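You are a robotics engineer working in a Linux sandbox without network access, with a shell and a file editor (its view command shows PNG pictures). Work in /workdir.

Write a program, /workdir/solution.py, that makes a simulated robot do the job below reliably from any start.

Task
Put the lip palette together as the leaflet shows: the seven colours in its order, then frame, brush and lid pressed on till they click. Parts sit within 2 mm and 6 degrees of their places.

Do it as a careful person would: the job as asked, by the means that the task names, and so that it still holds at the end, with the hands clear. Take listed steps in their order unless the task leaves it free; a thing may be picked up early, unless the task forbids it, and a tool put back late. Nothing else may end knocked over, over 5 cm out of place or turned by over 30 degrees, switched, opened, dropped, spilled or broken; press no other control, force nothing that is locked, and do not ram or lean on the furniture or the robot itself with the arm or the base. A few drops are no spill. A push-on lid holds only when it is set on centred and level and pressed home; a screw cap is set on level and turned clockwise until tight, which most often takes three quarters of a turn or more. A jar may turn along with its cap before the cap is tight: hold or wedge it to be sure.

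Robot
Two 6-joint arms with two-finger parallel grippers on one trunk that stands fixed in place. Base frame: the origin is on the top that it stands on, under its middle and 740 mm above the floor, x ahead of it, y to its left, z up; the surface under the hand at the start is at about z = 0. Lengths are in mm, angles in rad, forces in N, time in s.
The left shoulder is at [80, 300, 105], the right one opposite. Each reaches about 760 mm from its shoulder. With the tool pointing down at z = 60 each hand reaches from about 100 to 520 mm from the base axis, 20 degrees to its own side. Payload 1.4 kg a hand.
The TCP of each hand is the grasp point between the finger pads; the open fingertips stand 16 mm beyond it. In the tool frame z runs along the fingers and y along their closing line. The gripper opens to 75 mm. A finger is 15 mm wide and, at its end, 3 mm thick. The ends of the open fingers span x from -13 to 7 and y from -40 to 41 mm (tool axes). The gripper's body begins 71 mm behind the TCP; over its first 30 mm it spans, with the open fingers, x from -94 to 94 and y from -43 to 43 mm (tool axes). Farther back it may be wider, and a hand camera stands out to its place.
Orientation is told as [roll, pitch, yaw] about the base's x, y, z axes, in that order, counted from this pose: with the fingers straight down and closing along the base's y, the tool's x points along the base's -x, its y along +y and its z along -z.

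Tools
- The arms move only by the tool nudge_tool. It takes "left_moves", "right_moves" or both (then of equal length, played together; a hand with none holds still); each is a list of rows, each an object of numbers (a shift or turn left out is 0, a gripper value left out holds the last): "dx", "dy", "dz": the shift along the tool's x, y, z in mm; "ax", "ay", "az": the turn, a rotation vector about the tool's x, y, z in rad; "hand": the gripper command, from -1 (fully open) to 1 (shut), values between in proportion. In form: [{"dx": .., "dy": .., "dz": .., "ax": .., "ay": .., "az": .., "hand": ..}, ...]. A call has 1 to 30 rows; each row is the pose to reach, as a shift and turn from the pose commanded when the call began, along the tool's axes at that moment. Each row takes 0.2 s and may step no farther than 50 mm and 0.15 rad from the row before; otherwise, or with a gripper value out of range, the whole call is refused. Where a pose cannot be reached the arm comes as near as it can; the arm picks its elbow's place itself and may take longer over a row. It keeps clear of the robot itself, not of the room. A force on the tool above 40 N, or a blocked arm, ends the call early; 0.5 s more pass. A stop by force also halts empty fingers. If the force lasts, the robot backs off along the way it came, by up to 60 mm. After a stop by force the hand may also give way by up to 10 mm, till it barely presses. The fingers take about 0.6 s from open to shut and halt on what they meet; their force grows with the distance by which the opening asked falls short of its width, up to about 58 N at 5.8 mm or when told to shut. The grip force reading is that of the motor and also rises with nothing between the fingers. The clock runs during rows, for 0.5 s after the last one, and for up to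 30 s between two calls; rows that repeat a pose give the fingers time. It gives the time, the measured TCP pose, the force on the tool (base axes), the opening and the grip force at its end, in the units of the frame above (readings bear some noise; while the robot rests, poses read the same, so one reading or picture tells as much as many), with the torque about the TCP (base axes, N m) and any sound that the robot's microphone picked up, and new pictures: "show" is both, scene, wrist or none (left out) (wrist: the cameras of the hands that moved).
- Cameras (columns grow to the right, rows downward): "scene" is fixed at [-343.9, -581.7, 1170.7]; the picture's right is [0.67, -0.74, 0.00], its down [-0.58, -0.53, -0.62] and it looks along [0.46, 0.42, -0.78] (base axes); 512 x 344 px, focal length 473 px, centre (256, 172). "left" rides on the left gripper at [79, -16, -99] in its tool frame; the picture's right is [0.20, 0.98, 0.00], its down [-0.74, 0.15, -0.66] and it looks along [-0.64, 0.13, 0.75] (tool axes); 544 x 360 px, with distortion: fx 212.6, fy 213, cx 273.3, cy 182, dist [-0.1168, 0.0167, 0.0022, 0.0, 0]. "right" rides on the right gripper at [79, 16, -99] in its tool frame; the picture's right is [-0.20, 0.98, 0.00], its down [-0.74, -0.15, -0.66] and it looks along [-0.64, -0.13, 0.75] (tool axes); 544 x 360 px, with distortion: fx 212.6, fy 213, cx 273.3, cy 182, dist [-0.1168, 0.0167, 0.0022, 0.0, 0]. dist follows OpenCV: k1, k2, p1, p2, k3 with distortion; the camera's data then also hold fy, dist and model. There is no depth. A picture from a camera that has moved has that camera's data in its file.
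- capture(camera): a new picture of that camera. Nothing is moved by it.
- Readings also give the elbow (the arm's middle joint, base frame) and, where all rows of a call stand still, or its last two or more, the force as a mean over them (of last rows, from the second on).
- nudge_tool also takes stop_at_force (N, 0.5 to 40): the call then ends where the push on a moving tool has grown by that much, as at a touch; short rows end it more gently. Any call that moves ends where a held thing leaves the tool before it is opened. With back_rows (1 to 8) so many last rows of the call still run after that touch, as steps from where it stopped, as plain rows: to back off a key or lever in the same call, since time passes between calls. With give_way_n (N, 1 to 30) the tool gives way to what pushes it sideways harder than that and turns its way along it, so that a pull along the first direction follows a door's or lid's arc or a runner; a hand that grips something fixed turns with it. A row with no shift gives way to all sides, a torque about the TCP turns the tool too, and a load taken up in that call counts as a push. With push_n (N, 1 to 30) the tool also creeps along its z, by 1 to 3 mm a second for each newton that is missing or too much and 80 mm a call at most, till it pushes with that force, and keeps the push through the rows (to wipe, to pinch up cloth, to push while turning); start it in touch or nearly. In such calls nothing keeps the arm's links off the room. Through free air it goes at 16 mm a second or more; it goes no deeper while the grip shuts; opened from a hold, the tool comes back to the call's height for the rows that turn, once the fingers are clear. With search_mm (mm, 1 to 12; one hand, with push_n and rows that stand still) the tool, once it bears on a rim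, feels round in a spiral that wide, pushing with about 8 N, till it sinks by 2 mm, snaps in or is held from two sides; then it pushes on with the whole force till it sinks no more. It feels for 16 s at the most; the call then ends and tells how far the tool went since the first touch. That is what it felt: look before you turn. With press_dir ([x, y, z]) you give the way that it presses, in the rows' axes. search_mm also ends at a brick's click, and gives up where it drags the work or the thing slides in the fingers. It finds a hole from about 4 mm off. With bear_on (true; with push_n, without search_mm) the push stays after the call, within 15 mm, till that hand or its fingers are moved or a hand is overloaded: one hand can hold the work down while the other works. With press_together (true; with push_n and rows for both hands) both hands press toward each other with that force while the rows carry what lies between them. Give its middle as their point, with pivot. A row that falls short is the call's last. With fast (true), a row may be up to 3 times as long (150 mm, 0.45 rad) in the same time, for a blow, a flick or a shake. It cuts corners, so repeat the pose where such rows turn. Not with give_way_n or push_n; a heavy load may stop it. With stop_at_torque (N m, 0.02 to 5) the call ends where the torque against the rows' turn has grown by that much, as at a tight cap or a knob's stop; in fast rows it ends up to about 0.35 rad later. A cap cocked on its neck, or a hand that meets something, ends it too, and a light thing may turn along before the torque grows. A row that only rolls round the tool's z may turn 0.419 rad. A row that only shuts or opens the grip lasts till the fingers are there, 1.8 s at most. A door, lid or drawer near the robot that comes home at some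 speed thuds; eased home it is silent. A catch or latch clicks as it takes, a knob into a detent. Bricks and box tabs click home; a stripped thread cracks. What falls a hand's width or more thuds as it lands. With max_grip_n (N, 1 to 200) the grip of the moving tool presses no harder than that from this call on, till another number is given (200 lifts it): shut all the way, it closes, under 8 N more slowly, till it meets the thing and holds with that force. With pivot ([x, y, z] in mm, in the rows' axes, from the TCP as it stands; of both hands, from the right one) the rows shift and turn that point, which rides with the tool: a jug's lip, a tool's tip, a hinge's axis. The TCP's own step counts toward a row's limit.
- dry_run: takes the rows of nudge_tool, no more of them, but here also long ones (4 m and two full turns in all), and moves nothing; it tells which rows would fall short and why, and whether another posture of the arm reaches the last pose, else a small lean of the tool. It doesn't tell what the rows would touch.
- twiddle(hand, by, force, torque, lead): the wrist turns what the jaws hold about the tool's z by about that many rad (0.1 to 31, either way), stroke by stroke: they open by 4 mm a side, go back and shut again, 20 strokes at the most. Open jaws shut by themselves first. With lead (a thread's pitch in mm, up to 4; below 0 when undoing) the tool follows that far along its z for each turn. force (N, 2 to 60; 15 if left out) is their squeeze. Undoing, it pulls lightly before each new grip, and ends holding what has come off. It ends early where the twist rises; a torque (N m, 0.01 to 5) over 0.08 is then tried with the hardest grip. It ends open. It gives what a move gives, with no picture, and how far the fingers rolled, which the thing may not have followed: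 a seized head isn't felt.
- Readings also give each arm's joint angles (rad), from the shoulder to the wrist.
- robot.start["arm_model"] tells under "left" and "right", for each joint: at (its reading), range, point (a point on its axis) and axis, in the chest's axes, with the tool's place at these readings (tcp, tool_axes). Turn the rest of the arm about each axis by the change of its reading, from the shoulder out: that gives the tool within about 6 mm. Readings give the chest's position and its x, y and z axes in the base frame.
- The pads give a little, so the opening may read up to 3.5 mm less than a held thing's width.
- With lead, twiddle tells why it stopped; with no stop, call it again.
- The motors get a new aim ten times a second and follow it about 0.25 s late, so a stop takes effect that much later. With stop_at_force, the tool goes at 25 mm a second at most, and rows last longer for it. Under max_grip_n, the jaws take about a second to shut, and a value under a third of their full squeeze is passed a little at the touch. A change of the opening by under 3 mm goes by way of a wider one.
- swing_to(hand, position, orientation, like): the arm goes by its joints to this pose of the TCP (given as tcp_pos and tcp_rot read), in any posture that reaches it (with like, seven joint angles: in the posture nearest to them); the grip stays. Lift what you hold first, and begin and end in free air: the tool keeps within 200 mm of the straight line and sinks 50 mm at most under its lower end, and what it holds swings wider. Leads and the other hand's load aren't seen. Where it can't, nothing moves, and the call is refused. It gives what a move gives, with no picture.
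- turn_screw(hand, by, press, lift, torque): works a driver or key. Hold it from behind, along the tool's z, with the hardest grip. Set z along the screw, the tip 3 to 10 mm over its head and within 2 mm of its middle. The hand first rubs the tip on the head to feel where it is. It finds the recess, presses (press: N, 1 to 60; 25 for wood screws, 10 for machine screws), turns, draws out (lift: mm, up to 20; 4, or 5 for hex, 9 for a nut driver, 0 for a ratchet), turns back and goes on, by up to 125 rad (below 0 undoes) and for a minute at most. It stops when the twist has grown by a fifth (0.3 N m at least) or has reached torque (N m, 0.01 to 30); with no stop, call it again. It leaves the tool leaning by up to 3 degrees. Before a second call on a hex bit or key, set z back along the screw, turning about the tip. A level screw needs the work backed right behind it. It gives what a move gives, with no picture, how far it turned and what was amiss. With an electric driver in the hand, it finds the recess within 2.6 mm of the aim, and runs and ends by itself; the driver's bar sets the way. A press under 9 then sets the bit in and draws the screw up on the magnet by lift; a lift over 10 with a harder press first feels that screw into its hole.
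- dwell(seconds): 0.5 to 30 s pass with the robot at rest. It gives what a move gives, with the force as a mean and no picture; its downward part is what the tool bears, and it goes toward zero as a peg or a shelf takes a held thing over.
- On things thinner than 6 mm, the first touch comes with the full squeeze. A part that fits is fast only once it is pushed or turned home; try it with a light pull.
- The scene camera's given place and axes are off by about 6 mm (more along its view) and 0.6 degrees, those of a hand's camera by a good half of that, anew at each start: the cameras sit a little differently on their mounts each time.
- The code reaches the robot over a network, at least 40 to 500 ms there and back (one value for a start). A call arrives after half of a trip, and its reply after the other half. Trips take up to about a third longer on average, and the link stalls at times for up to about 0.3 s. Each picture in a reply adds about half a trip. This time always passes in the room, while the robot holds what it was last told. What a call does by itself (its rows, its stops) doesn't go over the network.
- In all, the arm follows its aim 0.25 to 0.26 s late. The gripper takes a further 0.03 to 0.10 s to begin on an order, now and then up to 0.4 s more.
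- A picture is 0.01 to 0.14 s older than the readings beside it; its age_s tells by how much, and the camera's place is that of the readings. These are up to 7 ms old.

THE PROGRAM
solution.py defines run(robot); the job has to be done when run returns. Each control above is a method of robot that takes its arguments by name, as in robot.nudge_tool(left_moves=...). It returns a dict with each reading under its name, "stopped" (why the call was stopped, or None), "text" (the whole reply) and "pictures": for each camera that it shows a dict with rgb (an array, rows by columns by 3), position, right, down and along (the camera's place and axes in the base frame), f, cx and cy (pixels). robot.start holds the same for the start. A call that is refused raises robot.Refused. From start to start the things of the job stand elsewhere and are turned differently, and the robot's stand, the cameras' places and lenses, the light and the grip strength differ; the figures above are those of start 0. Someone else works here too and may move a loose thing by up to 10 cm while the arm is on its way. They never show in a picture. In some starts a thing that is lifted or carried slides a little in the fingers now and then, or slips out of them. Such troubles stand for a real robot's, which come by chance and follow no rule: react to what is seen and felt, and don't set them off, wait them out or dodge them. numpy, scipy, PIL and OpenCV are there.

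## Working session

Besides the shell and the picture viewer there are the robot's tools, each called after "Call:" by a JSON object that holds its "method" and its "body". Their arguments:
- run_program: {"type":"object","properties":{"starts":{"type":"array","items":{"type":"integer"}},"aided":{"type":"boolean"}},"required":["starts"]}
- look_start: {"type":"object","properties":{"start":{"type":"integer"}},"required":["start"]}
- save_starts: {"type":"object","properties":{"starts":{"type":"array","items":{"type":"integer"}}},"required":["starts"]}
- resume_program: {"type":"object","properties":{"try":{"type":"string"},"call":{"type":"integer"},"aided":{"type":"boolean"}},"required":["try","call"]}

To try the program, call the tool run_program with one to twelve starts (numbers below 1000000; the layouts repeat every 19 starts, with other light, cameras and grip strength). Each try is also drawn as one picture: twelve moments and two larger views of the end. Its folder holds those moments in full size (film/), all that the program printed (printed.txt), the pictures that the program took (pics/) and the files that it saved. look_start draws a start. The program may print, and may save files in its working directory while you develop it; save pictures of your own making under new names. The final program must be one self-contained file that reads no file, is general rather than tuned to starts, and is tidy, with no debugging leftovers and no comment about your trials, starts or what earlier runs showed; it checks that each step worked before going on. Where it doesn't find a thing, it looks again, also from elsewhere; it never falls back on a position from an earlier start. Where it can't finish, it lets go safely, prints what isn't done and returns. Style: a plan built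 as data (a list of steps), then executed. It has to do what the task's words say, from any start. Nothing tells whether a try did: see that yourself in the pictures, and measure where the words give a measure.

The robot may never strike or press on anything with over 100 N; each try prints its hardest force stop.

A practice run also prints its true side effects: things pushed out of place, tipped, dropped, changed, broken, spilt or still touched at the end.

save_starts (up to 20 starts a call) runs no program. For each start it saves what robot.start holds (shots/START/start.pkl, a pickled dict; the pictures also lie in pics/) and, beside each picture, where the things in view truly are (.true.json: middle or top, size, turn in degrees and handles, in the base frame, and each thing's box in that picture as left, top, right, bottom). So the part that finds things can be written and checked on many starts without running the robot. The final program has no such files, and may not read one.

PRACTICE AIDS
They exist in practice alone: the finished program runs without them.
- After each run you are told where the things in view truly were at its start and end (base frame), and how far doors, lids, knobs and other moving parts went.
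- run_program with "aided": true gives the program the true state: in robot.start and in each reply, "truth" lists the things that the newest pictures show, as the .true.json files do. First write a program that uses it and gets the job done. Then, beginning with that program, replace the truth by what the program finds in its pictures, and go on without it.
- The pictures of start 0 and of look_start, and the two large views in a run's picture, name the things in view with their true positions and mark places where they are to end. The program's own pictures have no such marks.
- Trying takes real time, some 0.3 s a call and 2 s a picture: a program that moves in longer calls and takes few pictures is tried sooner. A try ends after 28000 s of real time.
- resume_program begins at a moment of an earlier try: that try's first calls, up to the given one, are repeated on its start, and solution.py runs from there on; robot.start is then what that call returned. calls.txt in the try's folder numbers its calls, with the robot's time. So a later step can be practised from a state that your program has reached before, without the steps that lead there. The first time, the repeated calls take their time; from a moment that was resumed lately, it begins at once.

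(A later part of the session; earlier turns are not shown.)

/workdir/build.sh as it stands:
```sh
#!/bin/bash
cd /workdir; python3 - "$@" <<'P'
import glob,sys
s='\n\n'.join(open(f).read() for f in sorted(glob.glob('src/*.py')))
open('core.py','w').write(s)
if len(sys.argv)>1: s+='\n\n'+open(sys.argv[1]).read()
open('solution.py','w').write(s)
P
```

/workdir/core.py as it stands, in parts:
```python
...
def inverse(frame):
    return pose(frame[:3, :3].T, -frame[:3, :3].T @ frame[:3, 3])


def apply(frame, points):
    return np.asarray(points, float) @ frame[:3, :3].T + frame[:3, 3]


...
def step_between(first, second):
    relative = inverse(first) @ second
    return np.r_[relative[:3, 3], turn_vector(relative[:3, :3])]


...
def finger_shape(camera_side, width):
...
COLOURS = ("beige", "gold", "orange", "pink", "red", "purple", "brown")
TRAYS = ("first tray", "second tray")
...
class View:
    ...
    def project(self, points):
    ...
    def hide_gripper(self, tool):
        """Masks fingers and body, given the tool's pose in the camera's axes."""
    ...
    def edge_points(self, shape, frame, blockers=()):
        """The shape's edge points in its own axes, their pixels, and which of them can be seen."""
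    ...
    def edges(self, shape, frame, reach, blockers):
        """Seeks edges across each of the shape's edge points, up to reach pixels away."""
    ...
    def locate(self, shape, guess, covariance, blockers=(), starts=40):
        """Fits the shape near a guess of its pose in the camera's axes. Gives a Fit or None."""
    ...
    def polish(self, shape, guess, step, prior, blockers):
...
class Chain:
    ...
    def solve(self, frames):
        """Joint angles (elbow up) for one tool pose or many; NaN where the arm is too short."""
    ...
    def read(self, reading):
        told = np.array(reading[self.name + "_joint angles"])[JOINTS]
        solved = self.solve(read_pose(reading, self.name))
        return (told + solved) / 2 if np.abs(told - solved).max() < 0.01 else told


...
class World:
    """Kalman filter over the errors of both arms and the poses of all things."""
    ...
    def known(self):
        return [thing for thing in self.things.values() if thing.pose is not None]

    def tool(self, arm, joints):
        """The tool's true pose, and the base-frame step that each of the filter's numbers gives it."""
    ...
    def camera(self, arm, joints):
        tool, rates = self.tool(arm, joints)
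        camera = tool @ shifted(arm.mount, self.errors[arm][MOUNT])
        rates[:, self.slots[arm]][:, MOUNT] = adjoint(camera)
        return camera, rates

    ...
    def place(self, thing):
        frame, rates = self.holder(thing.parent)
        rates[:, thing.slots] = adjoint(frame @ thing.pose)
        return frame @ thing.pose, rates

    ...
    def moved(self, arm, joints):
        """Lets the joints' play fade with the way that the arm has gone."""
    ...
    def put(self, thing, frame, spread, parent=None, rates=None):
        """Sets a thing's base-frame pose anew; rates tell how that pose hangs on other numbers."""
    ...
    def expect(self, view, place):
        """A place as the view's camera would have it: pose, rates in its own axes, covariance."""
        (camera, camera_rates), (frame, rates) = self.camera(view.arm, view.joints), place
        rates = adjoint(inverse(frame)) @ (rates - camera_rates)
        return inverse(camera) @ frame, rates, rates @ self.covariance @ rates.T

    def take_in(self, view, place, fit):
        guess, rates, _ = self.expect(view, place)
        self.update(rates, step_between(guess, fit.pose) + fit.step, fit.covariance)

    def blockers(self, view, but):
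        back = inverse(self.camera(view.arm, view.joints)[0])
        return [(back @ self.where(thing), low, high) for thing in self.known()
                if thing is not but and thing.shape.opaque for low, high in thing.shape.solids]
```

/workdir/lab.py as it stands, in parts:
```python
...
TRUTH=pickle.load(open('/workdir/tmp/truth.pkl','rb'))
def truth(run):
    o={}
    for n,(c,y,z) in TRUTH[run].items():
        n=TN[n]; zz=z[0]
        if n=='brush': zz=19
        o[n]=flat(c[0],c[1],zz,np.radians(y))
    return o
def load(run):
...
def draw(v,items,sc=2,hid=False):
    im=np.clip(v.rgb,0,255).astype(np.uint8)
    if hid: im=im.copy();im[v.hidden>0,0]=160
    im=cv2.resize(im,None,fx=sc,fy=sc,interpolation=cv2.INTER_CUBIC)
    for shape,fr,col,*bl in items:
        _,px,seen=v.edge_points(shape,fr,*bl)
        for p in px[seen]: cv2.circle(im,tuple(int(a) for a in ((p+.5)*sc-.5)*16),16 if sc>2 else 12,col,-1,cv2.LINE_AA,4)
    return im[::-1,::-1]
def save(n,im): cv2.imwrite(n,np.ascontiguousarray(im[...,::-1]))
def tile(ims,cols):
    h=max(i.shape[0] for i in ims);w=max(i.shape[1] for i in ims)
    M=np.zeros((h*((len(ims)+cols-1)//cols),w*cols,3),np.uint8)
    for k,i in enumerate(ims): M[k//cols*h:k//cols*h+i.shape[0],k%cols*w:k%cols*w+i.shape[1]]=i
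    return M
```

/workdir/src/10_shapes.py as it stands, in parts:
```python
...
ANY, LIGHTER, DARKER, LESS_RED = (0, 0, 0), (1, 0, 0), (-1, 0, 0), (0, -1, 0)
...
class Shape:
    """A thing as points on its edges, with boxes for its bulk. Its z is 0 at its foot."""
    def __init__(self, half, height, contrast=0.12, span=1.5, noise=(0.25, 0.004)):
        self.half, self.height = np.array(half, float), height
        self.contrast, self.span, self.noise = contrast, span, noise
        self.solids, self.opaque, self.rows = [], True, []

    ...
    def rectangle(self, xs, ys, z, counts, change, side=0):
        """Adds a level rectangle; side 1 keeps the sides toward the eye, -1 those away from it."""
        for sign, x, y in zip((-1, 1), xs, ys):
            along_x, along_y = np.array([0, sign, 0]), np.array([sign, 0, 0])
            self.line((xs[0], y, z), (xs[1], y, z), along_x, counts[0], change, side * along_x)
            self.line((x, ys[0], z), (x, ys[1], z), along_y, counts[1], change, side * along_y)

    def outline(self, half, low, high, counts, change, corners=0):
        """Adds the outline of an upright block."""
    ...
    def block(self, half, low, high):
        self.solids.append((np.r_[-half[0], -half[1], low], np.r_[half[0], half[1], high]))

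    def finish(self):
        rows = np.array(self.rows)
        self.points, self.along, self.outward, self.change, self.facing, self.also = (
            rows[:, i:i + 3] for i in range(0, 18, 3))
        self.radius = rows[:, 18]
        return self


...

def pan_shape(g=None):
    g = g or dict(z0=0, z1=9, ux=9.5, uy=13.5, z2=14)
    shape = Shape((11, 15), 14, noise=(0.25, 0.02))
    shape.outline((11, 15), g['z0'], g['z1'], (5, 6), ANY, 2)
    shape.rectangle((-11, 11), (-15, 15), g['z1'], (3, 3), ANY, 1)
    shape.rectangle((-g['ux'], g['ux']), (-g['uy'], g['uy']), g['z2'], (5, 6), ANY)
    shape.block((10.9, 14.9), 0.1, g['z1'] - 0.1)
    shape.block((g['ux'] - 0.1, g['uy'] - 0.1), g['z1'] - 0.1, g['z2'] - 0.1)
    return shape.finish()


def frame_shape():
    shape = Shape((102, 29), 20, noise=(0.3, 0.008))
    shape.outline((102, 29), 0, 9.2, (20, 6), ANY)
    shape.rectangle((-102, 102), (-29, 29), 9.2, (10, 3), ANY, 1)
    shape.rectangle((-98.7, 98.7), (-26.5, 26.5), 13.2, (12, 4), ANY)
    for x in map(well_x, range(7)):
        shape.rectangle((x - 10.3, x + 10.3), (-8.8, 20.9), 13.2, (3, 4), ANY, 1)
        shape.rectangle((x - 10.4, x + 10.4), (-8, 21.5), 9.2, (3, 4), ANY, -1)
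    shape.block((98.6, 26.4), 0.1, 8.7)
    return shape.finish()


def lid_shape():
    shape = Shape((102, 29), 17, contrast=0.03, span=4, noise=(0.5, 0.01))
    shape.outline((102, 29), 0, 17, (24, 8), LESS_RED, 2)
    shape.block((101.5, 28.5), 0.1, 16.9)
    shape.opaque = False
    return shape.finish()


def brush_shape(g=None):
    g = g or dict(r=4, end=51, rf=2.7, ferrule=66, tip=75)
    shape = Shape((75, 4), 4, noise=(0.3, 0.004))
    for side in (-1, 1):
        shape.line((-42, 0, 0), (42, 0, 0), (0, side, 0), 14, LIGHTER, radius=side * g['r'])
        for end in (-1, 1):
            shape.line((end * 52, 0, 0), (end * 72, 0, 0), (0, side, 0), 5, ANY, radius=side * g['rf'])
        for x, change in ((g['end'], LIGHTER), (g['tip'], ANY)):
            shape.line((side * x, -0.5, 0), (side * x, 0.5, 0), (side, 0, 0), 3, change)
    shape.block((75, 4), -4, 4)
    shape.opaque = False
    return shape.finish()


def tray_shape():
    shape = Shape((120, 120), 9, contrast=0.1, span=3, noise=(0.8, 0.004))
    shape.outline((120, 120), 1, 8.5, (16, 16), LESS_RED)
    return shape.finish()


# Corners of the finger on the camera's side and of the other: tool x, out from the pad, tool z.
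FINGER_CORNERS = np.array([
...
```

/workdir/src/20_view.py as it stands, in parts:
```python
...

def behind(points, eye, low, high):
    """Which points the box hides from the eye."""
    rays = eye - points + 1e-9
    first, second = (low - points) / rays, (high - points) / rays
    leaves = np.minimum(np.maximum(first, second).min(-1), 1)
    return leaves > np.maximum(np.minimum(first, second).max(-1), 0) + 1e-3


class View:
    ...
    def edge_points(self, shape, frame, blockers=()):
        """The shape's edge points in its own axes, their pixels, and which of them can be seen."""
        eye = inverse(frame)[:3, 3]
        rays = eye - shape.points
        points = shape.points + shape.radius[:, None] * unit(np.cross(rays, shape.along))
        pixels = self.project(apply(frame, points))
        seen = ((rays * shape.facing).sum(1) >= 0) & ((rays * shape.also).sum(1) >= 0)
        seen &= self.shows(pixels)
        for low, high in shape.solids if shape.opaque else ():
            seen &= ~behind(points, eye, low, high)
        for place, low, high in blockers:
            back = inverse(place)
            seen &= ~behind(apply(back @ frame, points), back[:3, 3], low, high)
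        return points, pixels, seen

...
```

View /workdir/tmp/a.png

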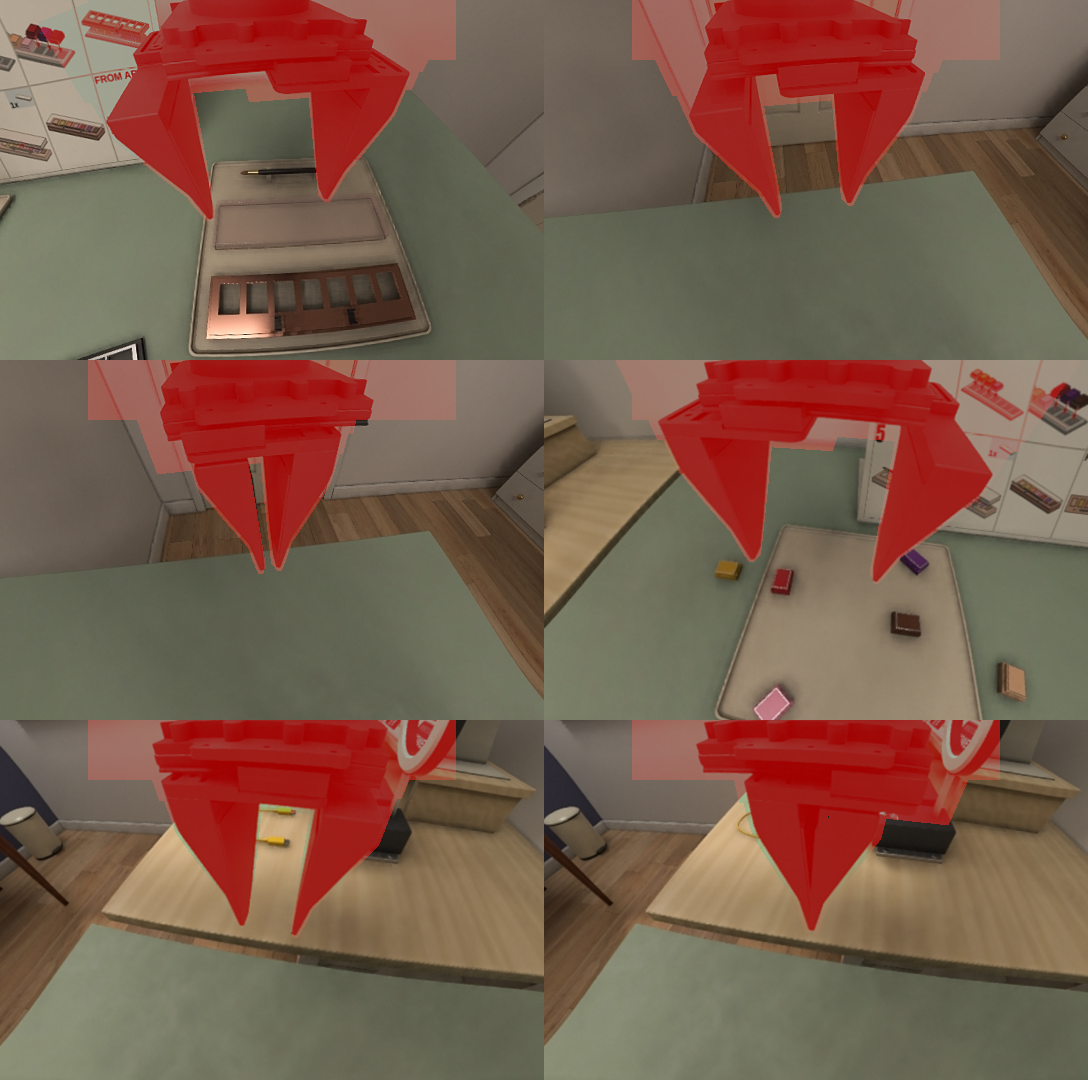

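```bash
cd /workdir && cat >> lab.py <<'E'
def prep(W,v):
    a=v.arm;W.moved(a,v.joints);pl=W.tool(a,v.joints)
    if v.i==0:
        g,r,c=W.expect(v,pl);f=v.locate(finger_shape(a.camera_side,v.width),g,c+np.eye(6)*1e-8);W.take_in(v,pl,f)
    v.hide_gripper(W.expect(v,W.tool(a,v.joints))[0])
def calibrated(run,verbose=False,names=None):
    L,arms,V=load(run);W=World(list(arms.values()));tr=truth(run)
    for n,t in W.things.items():
        if n in tr: W.put(t,tr[n],[.4,.4,.3 if n!='brush' else 1.5,.002,.002,.006])
    for v in V:
        if v.width<70: continue
        prep(W,v);v.fits={};out=[]
        for n in names or ('case','frame')+TRAYS+COLOURS+('lid','brush'):
            t=W.things[n];g,r,c=W.expect(v,W.place(t))
            if np.linalg.norm(g[:3,3])>(420 if n not in COLOURS else 330): continue
            f=v.locate(t.shape,g,c,W.blockers(v,t))
            if f is None or f.count<14: continue
            e=step_between(g,f.pose)+f.step;m=e@np.linalg.solve(c+f.covariance,e)
            ok=f.quality>.4 and m<25 and f.merit>3
            out.append('%s q%.2f n%d m%.0f%s'%(n[:6],f.quality,f.count,m,'' if ok else ' X'))
            if ok: W.take_in(v,W.place(t),f);v.fits[n]=f
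        v.cam=W.camera(v.arm,v.joints)[0]
        if verbose: print(v.i,v.arm.name,'|'.join(out))
    return W,[v for v in V if v.width>70],tr
E
cat > u2.py <<'E'
from lab import *
import sys
t0=time.time()
W,V,tr=calibrated(sys.argv[1],True)
print(time.time()-t0)
for a in W.errors: print(a.name,W.errors[a][:18],(W.tool(a,a.at)[0]-a.tool)[:3,3])
ims=[draw(v,[(t.shape,inverse(v.cam)@t.pose,(0,255,255),W.blockers(v,t)) for t in W.known()],2) for v in V if v.i in eval(sys.argv[2])]
save('tmp/a.png',tile(ims,1))
E
python3 u2.py runs/007_start0 '(2,13)'
```

```text
0 right frame q0.75 n51 m1|first  q0.58 n36 m5|lid q0.69 n68 m2|brush q0.75 n58 m5
0 left second q0.58 n34 m0|gold q0.51 n49 m10|red q0.38 n54 m14 X|purple q0.54 n45 m5|brown q0.64 n49 m2
1 right case q0.91 n17 m0|frame q0.70 n182 m4|first  q0.48 n53 m4|lid q0.71 n65 m1|brush q0.76 n40 m3
2 right frame q0.71 n93 m3|first  q0.60 n36 m2|beige q0.60 n48 m2|lid q0.79 n56 m1|brush q0.75 n60 m4
3 right case q0.82 n160 m3|beige q0.63 n45 m2
4 right case q0.81 n189 m1|frame q0.71 n42 m1|first  q0.58 n26 m2|lid q0.68 n21 m0|brush q0.71 n16 m3
5 right frame q0.67 n181 m2|first  q0.56 n51 m5|lid q0.70 n59 m2|brush q0.73 n60 m7
6 right frame q0.66 n53 m1|first  q0.61 n29 m2|lid q0.75 n27 m1|brush q0.77 n26 m7
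7 right 
13 left second q0.56 n40 m1|beige q0.48 n44 m8|gold q0.42 n44 m12|pink q0.67 n38 m1|red q0.42 n49 m15|purple q0.51 n36 m7|brown q0.43 n44 m11
14 left second q0.51 n38 m1|beige q0.45 n46 m2|purple q0.41 n42 m13|brown q0.47 n44 m15
15 left case q0.67 n203 m4|beige q0.63 n54 m4|purple q0.52 n22 m13 X
16 left case q0.51 n182 m6|second q0.52 n36 m8|beige q0.54 n44 m4|orange q0.71 n49 m2|purple q0.41 n44 m11|brown q0.57 n48 m3
17 left second q0.57 n54 m4|gold q0.54 n45 m2|pink q0.52 n44 m2|red q0.41 n44 m8
18 left gold q0.55 n45 m5
19 left 
12.165854454040527
left [ 7.13   0.427 -0.009  0.    -0.007 -0.002  0.012  0.008  0.     0.027  0.016 -0.009 -0.005  0.01   0.    -0.015 -0.001 -0.   ] [ 0.097 -1.011  1.027]
right [11.607  1.485  0.182  0.002 -0.025 -0.001 -0.004  0.009  0.028  0.026 -0.01  -0.056 -0.001  0.004 -0.003 -0.008  0.     0.002] [-2.318 -1.184  1.825]
```

View /workdir/tmp/a.png

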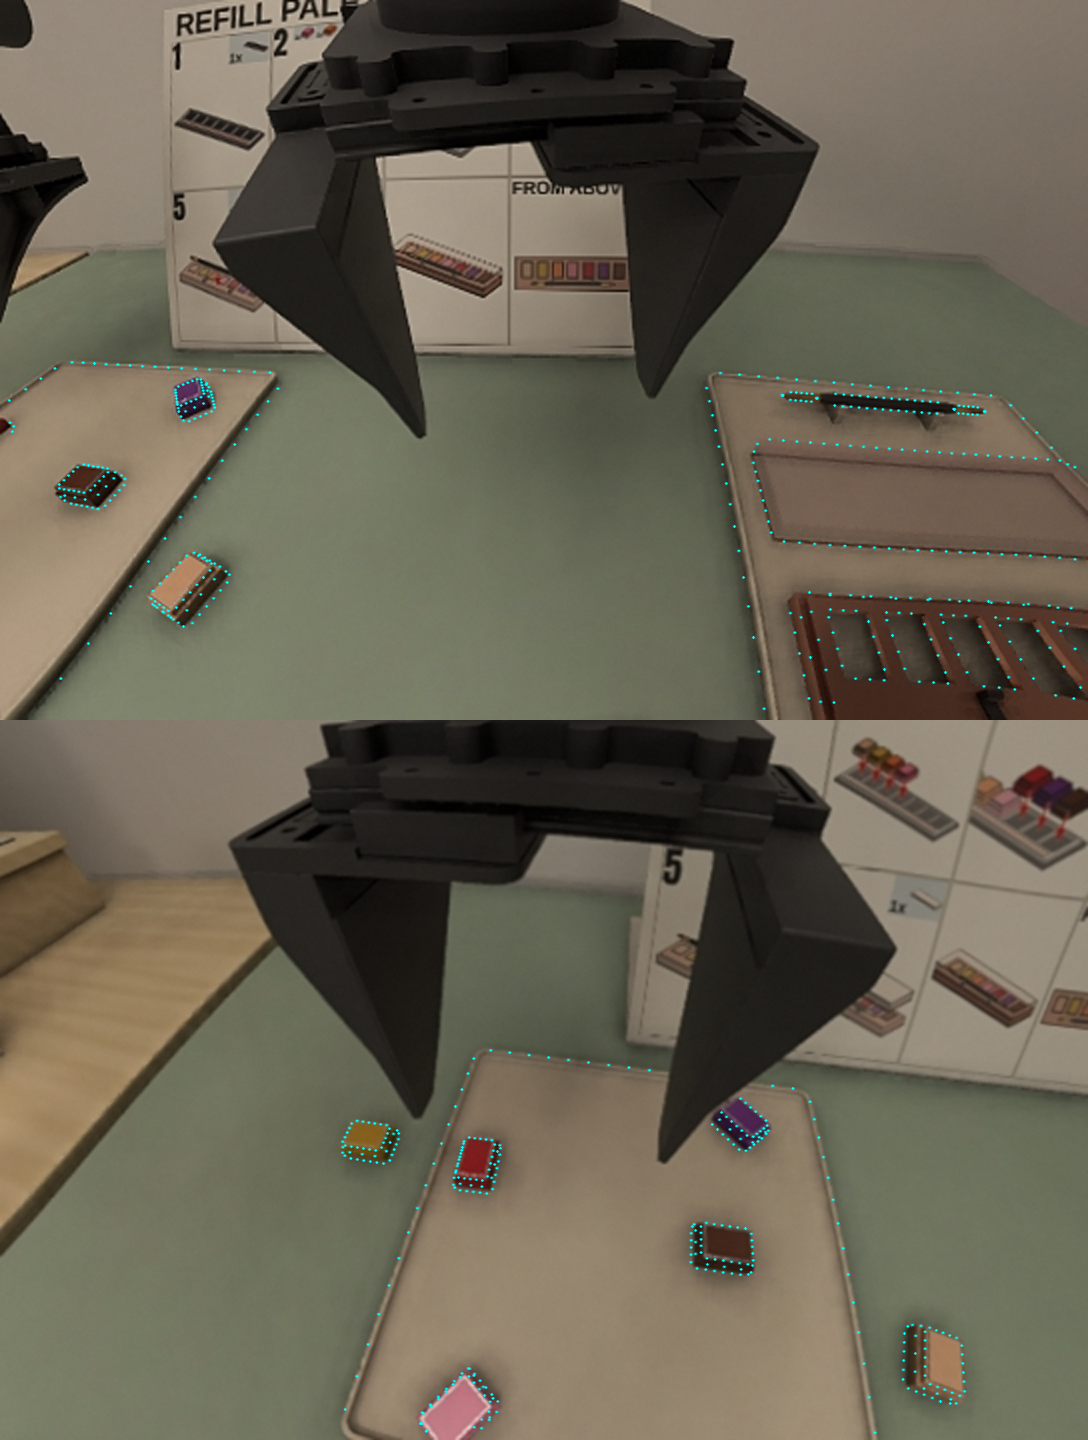

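```bash
cd /workdir && cat > u3.py <<'E'
from lab import *
TRUTH['runs/005_start0']=TRUTH['runs/007_start0']
W,V,tr=calibrated('runs/005_start0',False)
pickle.dump((W,V,tr),open('tmp/c5.pkl','wb'))
ims=[]
for v in V:
    for n in COLOURS:
        g=inverse(v.cam)@W.things[n].pose
        if n in v.fits and np.linalg.norm(g[:3,3])<185:
            c=v.project(apply(g,[0,0,7])).astype(int)
            if c.min()<32 or c[0]>544-32 or c[1]>360-32: continue
            im=v.rgb[c[1]-32:c[1]+32,c[0]-32:c[0]+32].astype(np.uint8)
            ims.append(cv2.resize(im,None,fx=5,fy=5,interpolation=cv2.INTER_CUBIC)[::-1,::-1]);print(v.i,n,np.linalg.norm(g[:3,3]).round(),v.fits[n].quality.round(2))
save('tmp/a.png',tile(ims[:16],4))
E
python3 u3.py
```

```text
43 brown 152.0 0.67
44 beige 166.0 0.51
44 pink 182.0 0.46
44 brown 146.0 0.58
45 brown 153.0 0.51
46 brown 150.0 0.59
47 beige 111.0 0.59
48 beige 148.0 0.49
49 beige 152.0 0.44
```

View /workdir/tmp/a.png

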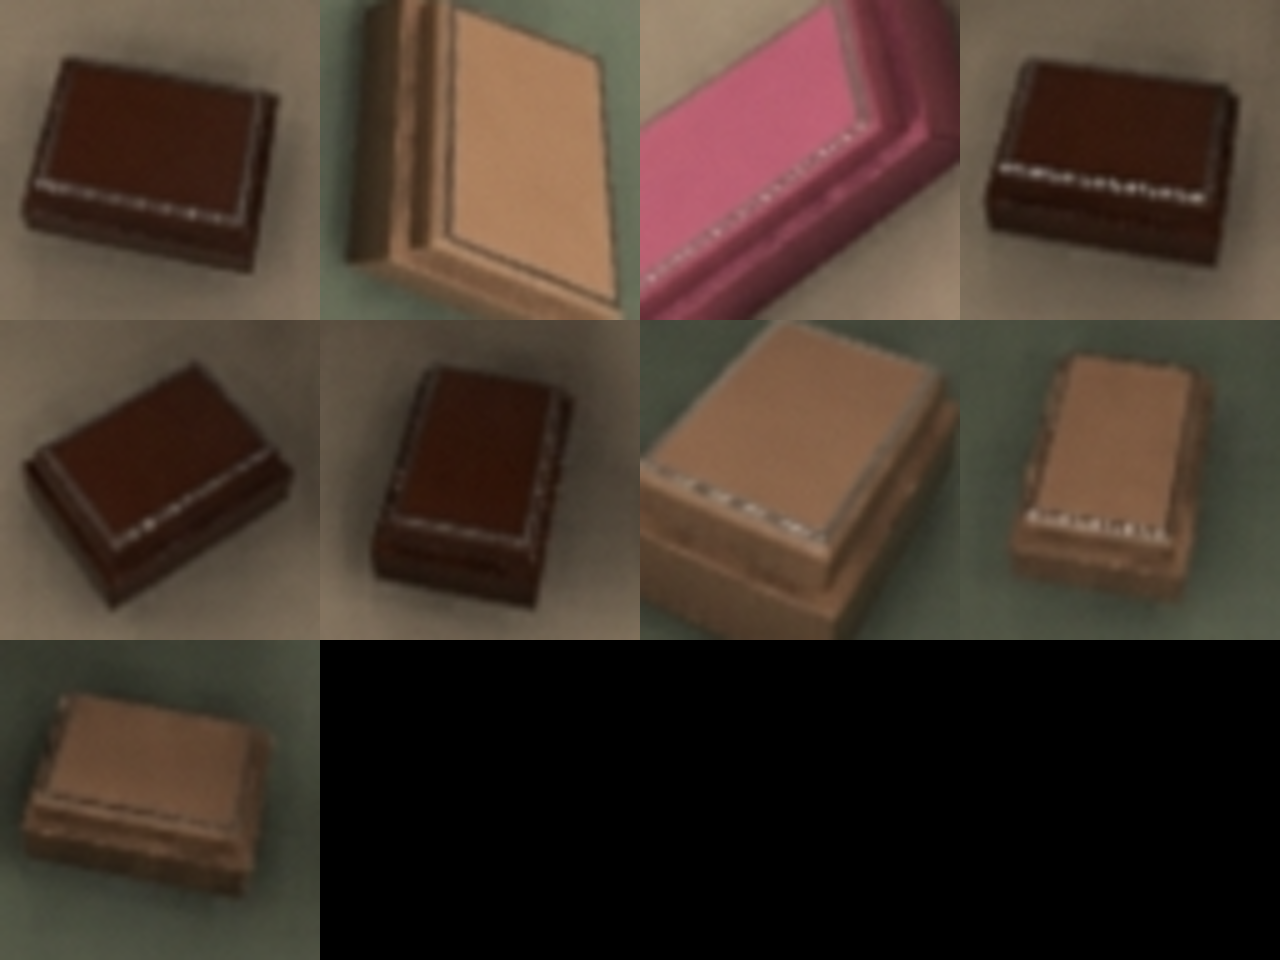

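```bash
cd /workdir && cat > u4.py <<'E'
from lab import *
W,V,tr=pickle.load(open('tmp/c5.pkl','rb'))
for v in V:
    print(v.i,[(n,np.linalg.norm((inverse(v.cam)@W.things[n].pose)[:3,3]).round()) for n in ('lid','brush') if n in v.fits],end=';')
ims=[draw(v,[],1.4) for v in V if v.i in (33,35,37,39)]
save('tmp/a.png',tile(ims,2))
E
python3 u4.py
```

```text
0 [('lid', np.float64(229.0)), ('brush', np.float64(241.0))];0 [];2 [('lid', np.float64(358.0)), ('brush', np.float64(399.0))];3 [('lid', np.float64(356.0)), ('brush', np.float64(401.0))];4 [('lid', np.float64(328.0)), ('brush', np.float64(374.0))];5 [('lid', np.float64(407.0))];6 [];7 [];8 [];9 [];10 [];11 [];12 [];13 [];14 [];15 [];16 [];17 [];18 [];19 [];20 [('lid', np.float64(327.0))];21 [('lid', np.float64(346.0)), ('brush', np.float64(397.0))];22 [('lid', np.float64(344.0)), ('brush', np.float64(381.0))];23 [('lid', np.float64(370.0))];24 [('lid', np.float64(328.0)), ('brush', np.float64(372.0))];25 [('lid', np.float64(375.0)), ('brush', np.float64(417.0))];26 [('lid', np.float64(372.0)), ('brush', np.float64(406.0))];27 [('lid', np.float64(224.0)), ('brush', np.float64(268.0))];28 [('lid', np.float64(221.0)), ('brush', np.float64(268.0))];29 [('lid', np.float64(189.0)), ('brush', np.float64(226.0))];30 [('lid', np.float64(212.0)), ('brush', np.float64(244.0))];31 [('lid', np.float64(217.0)), ('brush', np.float64(262.0))];32 [('lid', np.float64(179.0)), ('brush', np.float64(209.0))];33 [('lid', np.float64(198.0)), ('brush', np.float64(260.0))];34 [('lid', np.float64(180.0)), ('brush', np.float64(179.0))];35 [('lid', np.float64(177.0)), ('brush', np.float64(200.0))];36 [('lid', np.float64(167.0)), ('brush', np.float64(192.0))];37 [('lid', np.float64(161.0)), ('brush', np.float64(169.0))];38 [('lid', np.float64(184.0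)), ('brush', np.float64(159.0))];39 [('lid', np.float64(160.0)), ('brush', np.float64(157.0))];40 [('lid', np.float64(151.0)), ('brush', np.float64(148.0))];43 [];44 [];45 [];46 [];47 [];48 [];49 [];50 [];51 [];52 [('lid', np.float64(372.0))];53 [('lid', np.float64(401.0))];
```

View /workdir/tmp/a.png

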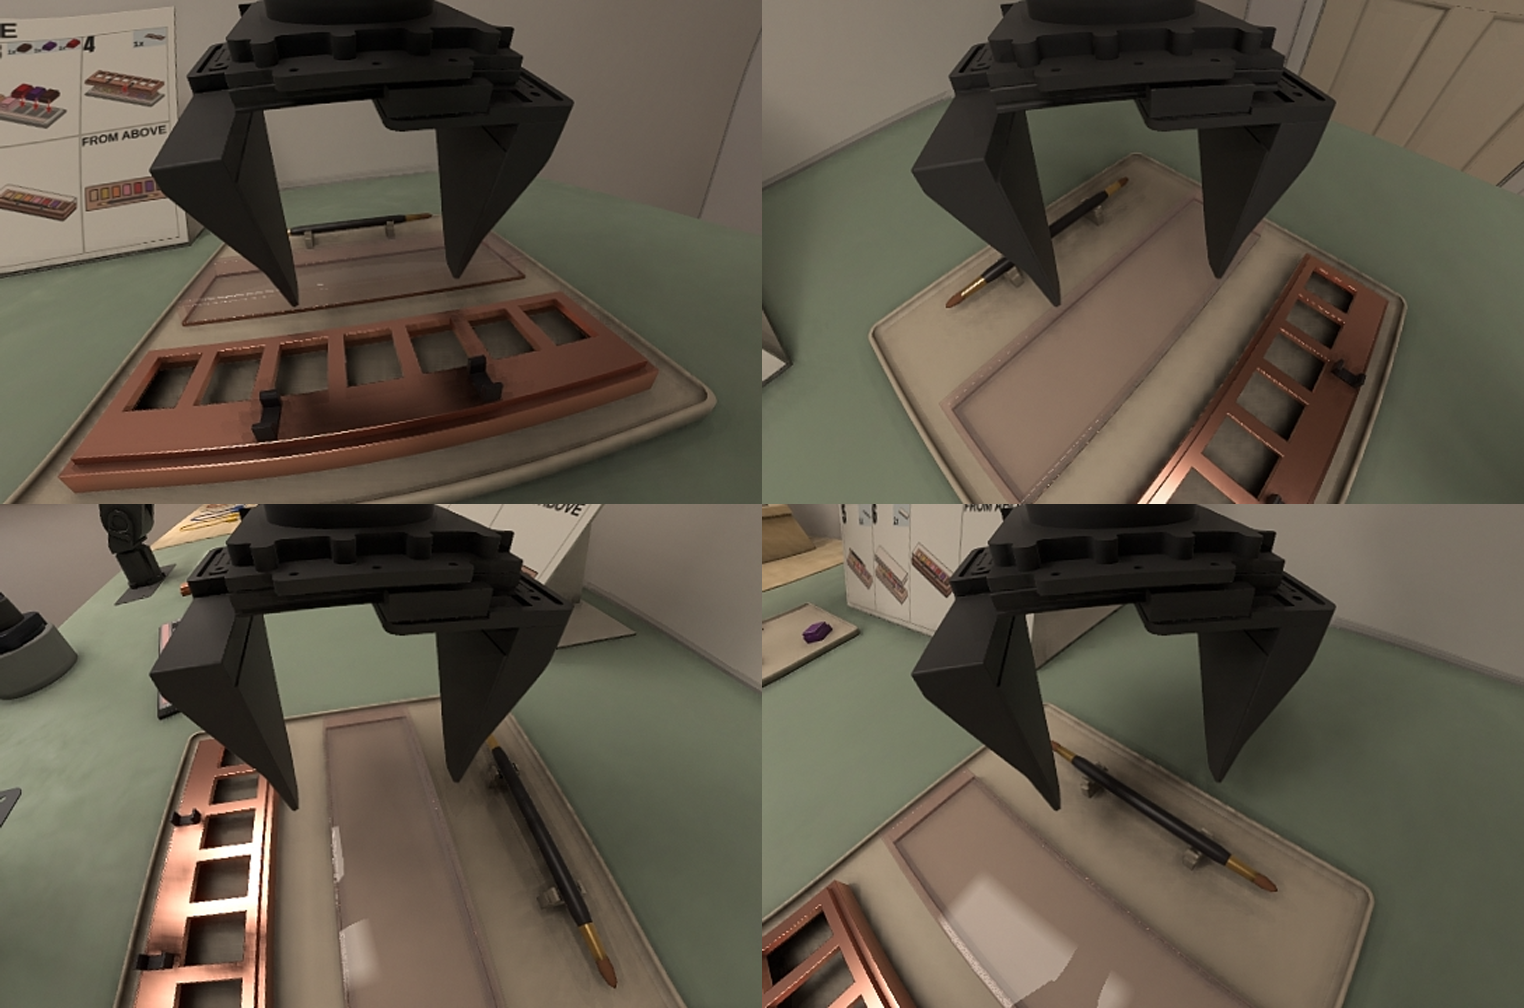

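```bash
cd /workdir && python3 - <<'E'
import re
s=open('src/20_view.py').read()
s=s.replace('''def behind(points, eye, low, high):
    """Which points the box hides from the eye."""''','''def behind(points, eye, low, high, start=0):
    """Which points the box hides from the eye; with a start below 0, also those in front of it."""''')
s=s.replace("np.maximum(np.minimum(first, second).max(-1), 0) + 1e-3","np.maximum(np.minimum(first, second).max(-1), start) + 1e-3")
s=s.replace("seen &= ~behind(points, eye, low, high)\n","seen &= ~behind(points, eye, low, high, -1 if shape.outline_only else 0)\n")
open('src/20_view.py','w').write(s)
s=open('src/10_shapes.py').read()
s=s.replace("self.solids, self.opaque, self.rows = [], True, []","self.solids, self.rows, self.opaque, self.outline_only = [], [], True, False")
a=s.index('def pan_shape');b=s.index('def frame_shape')
s=s[:a]+'''def pan_shape(g=None):
    g = g or dict(x=11,y=15,z0=0, z1=9, ux=9.5, uy=13.5, z2=14)
    shape = Shape((11, 15), 14, noise=(0.25, 0.02))
    shape.outline((g['x'], g['y']), g['z0'], g['z1'], (7, 9), ANY, 3)
    shape.rectangle((-g['ux'], g['ux']), (-g['uy'], g['uy']), g['z2'], (7, 9), ANY, -1)
    shape.block((10.7, 14.7), 0.7, 8.3)
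    shape.block((9, 13), 8.3, 13.4)
    shape.outline_only = True
    return shape.finish()


'''+s[b:]
a=s.index('def lid_shape');b=s.index('def brush_shape')
s=s[:a]+'''def lid_shape(g=None):
    g = g or dict(x=102,y=29,z0=0,z1=17)
    shape = Shape((102, 29), 17, contrast=0.03, span=4, noise=(0.5, 0.01))
    shape.outline((g['x'], g['y']), g['z0'], g['z1'], (24, 8), LESS_RED, 2)
    shape.block((101.5, 28.5), 0.1, 16.9)
    shape.opaque = False
    return shape.finish()


'''+s[b:]
a=s.index('def tray_shape');b=s.index('# Corners of')
s=s[:a]+'''def tray_shape(g=None):
    g = g or dict(x=120,z0=1,z1=8.5)
    shape = Shape((120, 120), 9, contrast=0.1, span=3, noise=(0.8, 0.004))
    shape.outline((g['x'], g['x']), g['z0'], g['z1'], (16, 16), LESS_RED)
    return shape.finish()


'''+s[b:]
open('src/10_shapes.py','w').write(s)
E
./build.sh; cat > u5.py <<'E'
from lab import *
TRUTH['runs/005_start0']=TRUTH['runs/007_start0']
out={}
for run in TRUTH:
    W,V,tr=calibrated(run,False)
    for v in V:
        v.guess={n:inverse(v.cam)@W.things[n].pose for n in W.things};v.bl={n:W.blockers(v,W.things[n]) for n in W.things}
        v.rgb=v.rgb.astype(np.uint8)
    print(run,[ (a.name[0],W.errors[a][6:12].round(2)) for a in W.errors],sum(len(v.fits) for v in V),flush=True)
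    pickle.dump((W,V,tr),open('tmp/cal_%s.pkl'%run[5:],'wb'))
E
time python3 u5.py; du -sh tmp; df -h /workdir | tail -1
```

```text
runs/006_start4 [('l', array([ 0.01,  0.01,  0.  , -0.  ,  0.01, -0.01])), ('r', array([ 0.  ,  0.02, -0.01,  0.01, -0.01,  0.01]))] 49
runs/006_start9 [('l', array([ 0.  ,  0.02,  0.02,  0.03, -0.02, -0.02])), ('r', array([-0.01,  0.02,  0.  , -0.01, -0.02, -0.02]))] 54
runs/007_start0 [('l', array([ 0.01,  0.01,  0.01,  0.03,  0.02, -0.01])), ('r', array([-0.  ,  0.01,  0.03,  0.03, -0.01, -0.06]))] 54
runs/007_start1 [('l', array([0.  , 0.02, 0.03, 0.02, 0.01, 0.08])), ('r', array([-0.  ,  0.01,  0.  ,  0.02, -0.03, -0.01]))] 63
runs/007_start12 [('l', array([-0.  , -0.  , -0.02, -0.07, -0.03, -0.03])), ('r', array([0.01, 0.02, 0.03, 0.06, 0.02, 0.  ]))] 48
runs/007_start13 [('l', array([ 0.01,  0.01,  0.04,  0.03,  0.04, -0.06])), ('r', array([-0.  , -0.  ,  0.01,  0.02, -0.01,  0.02]))] 60
runs/007_start16 [('l', array([ 0.  ,  0.01, -0.  , -0.01,  0.  ,  0.02])), ('r', array([-0.01,  0.02,  0.  ,  0.02, -0.06,  0.  ]))] 60
runs/007_start17 [('l', array([ 0.01,  0.01, -0.01,  0.01,  0.04, -0.08])), ('r', array([ 0.01,  0.  ,  0.03,  0.04,  0.02, -0.04]))] 49
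runs/007_start3 [('l', array([ 0.  ,  0.  ,  0.02,  0.02, -0.  ,  0.03])), ('r', array([-0.  ,  0.02,  0.01, -0.  ,  0.  ,  0.03]))] 59
runs/007_start6 [('l', array([-0.  ,  0.  , -0.02, -0.06, -0.03,  0.03])), ('r', array([ 0.01,  0.  , -0.02,  0.  ,  0.01, -0.04]))] 52
runs/007_start7 [('l', array([-0.  ,  0.01,  0.01,  0.05, -0.04,  0.11])), ('r', array([ 0.01,  0.  ,  0.  , -0.04,  0.03,  0.03]))] 55
runs/005_start0 [('l', array([ 0.01,  0.03,  0.02, -0.  ,  0.01, -0.01])), ('r', array([-0.  ,  0.01,  0.01,  0.04, -0.01, -0.05]))] 210
1.1G	tmp
/dev/vda        252G  2.8G   79G   4% /
real	2m47.496s
user	2m21.341s
sys	0m3.865s
```

```bash
cd /workdir && cat > gfit.py <<'E'
from lab import *
import glob
def collect(names,dmax,files=None):
    D=[]
    for f in files or sorted(glob.glob('tmp/cal_*.pkl')):
        W,V,tr=pickle.load(open(f,'rb'))
        for v in V:
            for n in names:
                if n in v.fits and np.linalg.norm(v.guess[n][:3,3])<dmax:
                    v.channels=v.channels; D.append((v,v.guess[n],v.bl[n],n,f))
    return D
def gfit(build,g,free,D,sp=(.7,.7,.5,.003,.003,.01),iters=4):
    prior=np.diag(1/np.square(sp));g=dict(g);poses=[d[1] for d in D]
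    for it in range(iters):
        S=build(g);Sd=[build({**g,k:g[k]+.05}) for k in free]
        A=np.eye(len(free))*1.;b=np.zeros(len(free));qs=[];rms=[]
        for j,(v,G,bl,n,_) in enumerate(D):
            f=v.polish(S,G,step_between(G,poses[j]),prior,bl)
            if f is None: continue
            poses[j]=f.pose;e=v.edges(S,f.pose,2,bl);pts,px,seen=v.edge_points(S,f.pose,bl)
            if e is None: continue
            Jg=np.stack([((v.edge_points(s,f.pose)[0]-pts)[seen]/.05*e.slopes[:,:3]).sum(1) for s in Sd],1)
            lk=e.strengths*np.exp(-e.offsets**2/(2*.8**2));w=lk/(lk.sum(1,keepdims=True)+.15);ws=w.sum(1);r=(w*e.offsets).sum(1)
            Hpp=e.slopes.T@(e.slopes*ws[:,None])+prior;Hpg=e.slopes.T@(Jg*ws[:,None]);bp=e.slopes.T@r+prior@step_between(f.pose,G)
            A+=Jg.T@(Jg*ws[:,None])-Hpg.T@np.linalg.solve(Hpp,Hpg);b+=Jg.T@r-Hpg.T@np.linalg.solve(Hpp,bp);qs.append(f.quality);rms.append(np.sqrt((w*e.offsets**2).sum()/w.sum()))
        d=np.linalg.solve(A,b)
        for k,x in zip(free,d): g[k]=round(float(g[k]+1.3*x),2)
        print(g,'q',np.mean(qs).round(3),'rms',np.mean(rms).round(3),len(qs),'sd',np.sqrt(np.diag(np.linalg.inv(A))).round(2),flush=True)
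    return g,poses
E
cat > u6.py <<'E'
from gfit import *
D=collect(COLOURS,215);g=dict(x=11,y=15,z0=0, z1=9, ux=9.5, uy=13.5, z2=14)
gfit(pan_shape,g,['x','y','z0','z1','ux','uy'],D);del D
D=collect(['lid'],260);g=dict(x=102,y=29,z0=0,z1=17);gfit(lid_shape,g,list(g),D);del D
D=collect(['brush'],240);g=dict(r=4, end=51, rf=2.7, ferrule=66, tip=75);gfit(brush_shape,g,['r','end','rf','tip'],D);del D
D=collect(TRAYS,240);g=dict(x=120,z0=1,z1=8.5);gfit(tray_shape,g,list(g),D)
E
time python3 u6.py
```

```text
{'x': 10.83, 'y': 14.8, 'z0': 0.36, 'z1': 9.61, 'ux': 9.06, 'uy': 13.41, 'z2': 14} q 0.549 rms 0.604 21 sd [0.07 0.07 0.21 0.28 0.14 0.12]
{'x': 10.79, 'y': 14.82, 'z0': 1.65, 'z1': 9.96, 'ux': 9.08, 'uy': 13.33, 'z2': 14} q 0.615 rms 0.581 21 sd [0.07 0.07 0.19 0.28 0.13 0.13]
{'x': 10.89, 'y': 14.75, 'z0': 1.95, 'z1': 9.76, 'ux': 8.89, 'uy': 12.95, 'z2': 14} q 0.743 rms 0.404 20 sd [0.08 0.08 0.95 0.29 0.15 0.15]
{'x': 10.89, 'y': 14.78, 'z0': 1.92, 'z1': 9.67, 'ux': 8.89, 'uy': 12.96, 'z2': 14} q 0.757 rms 0.381 20 sd [0.08 0.08 1.   0.29 0.15 0.16]
{'x': 102.16, 'y': 29.17, 'z0': 0.47, 'z1': 16.53} q 0.642 rms 0.336 33 sd [0.13 0.06 0.27 0.22]
{'x': 102.1, 'y': 29.17, 'z0': 0.4, 'z1': 16.54} q 0.647 rms 0.319 33 sd [0.13 0.06 0.27 0.22]
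{'x': 102.1, 'y': 29.17, 'z0': 0.41, 'z1': 16.53} q 0.647 rms 0.319 33 sd [0.13 0.06 0.27 0.22]
{'x': 102.11, 'y': 29.17, 'z0': 0.42, 'z1': 16.52} q 0.647 rms 0.318 33 sd [0.13 0.06 0.27 0.22]
{'r': 3.64, 'end': 50.43, 'rf': 2.59, 'ferrule': 66, 'tip': 74.63} q 0.741 rms 0.449 12 sd [0.05 0.14 0.06 0.16]
{'r': 3.72, 'end': 50.53, 'rf': 2.59, 'ferrule': 66, 'tip': 74.73} q 0.801 rms 0.34 12 sd [0.05 0.14 0.06 0.16]
{'r': 3.7, 'end': 50.52, 'rf': 2.6, 'ferrule': 66, 'tip': 74.73} q 0.805 rms 0.334 12 sd [0.05 0.14 0.06 0.16]
{'r': 3.7, 'end': 50.52, 'rf': 2.6, 'ferrule': 66, 'tip': 74.72} q 0.804 rms 0.332 12 sd [0.05 0.14 0.06 0.16]
{'x': 120.65, 'z0': 2.35, 'z1': 8.04} q 0.536 rms 0.317 34 sd [0.17 0.85 0.25]
{'x': 120.56, 'z0': 3.24, 'z1': 8.05} q 0.539 rms 0.294 34 sd [0.17 0.85 0.25]
{'x': 120.6, 'z0': 3.81, 'z1': 8.02} q 0.54 rms 0.294 34 sd [0.17 0.85 0.25]
{'x': 120.62, 'z0': 4.22, 'z1': 8.0} q 0.539 rms 0.295 34 sd [0.17 0.85 0.25]
real	0m39.403s
user	0m29.370s
sys	0m3.867s
```

```bash
cd /workdir && cat > u7.py <<'E'
from gfit import *
D=collect(COLOURS,200);S=pan_shape(dict(x=10.9,y=14.8,z0=0,z1=9.7,ux=8.9,uy=13,z2=14))
ims=[]
for v,G,bl,n,_ in D[:20]:
    f=v.polish(S,G,np.zeros(6),np.diag(1/np.square((.7,.7,.5,.003,.003,.01))),bl)
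    c=v.project(apply(G,[0,0,7])).astype(int)
    im=draw(v,[(S,f.pose,(0,255,255),bl)],4)[::-1,::-1]
    im=np.pad(im,((160,160),(160,160),(0,0)))[c[1]*4:c[1]*4+320,c[0]*4:c[0]*4+320]
    ims.append(np.clip(im[::-1,::-1]*1.4,0,255).astype(np.uint8));print(n,f.quality.round(2),step_between(G,f.pose)[:3],end='|')
save('tmp/a.png',tile(ims,5))
E
python3 u7.py
```

```text
beige 0.6 [-0.181  0.022  0.02 ]|brown 0.7 [-0.016 -0.101 -0.297]|beige 0.5 [ 0.388 -0.342 -0.208]|pink 0.57 [-0.324 -0.025  0.07 ]|brown 0.63 [ 0.314 -0.128  0.026]|red 0.52 [ 0.354 -0.189  0.164]|purple 0.53 [ 0.126 -0.19  -0.037]|brown 0.67 [ 0.239 -0.218 -0.104]|beige 0.63 [ 0.029 -0.278  0.388]|brown 0.46 [0.455 0.71  0.323]|beige 0.61 [-0.06   0.574  0.283]|brown 0.52 [-0.056  0.558  0.13 ]|beige 0.51 [0.445 0.151 0.129]|orange 0.71 [-0.067  0.166  0.098]|beige 0.73 [ 0.004  0.259 -0.024]|beige 0.7 [-0.341  0.323 -0.024]|
```

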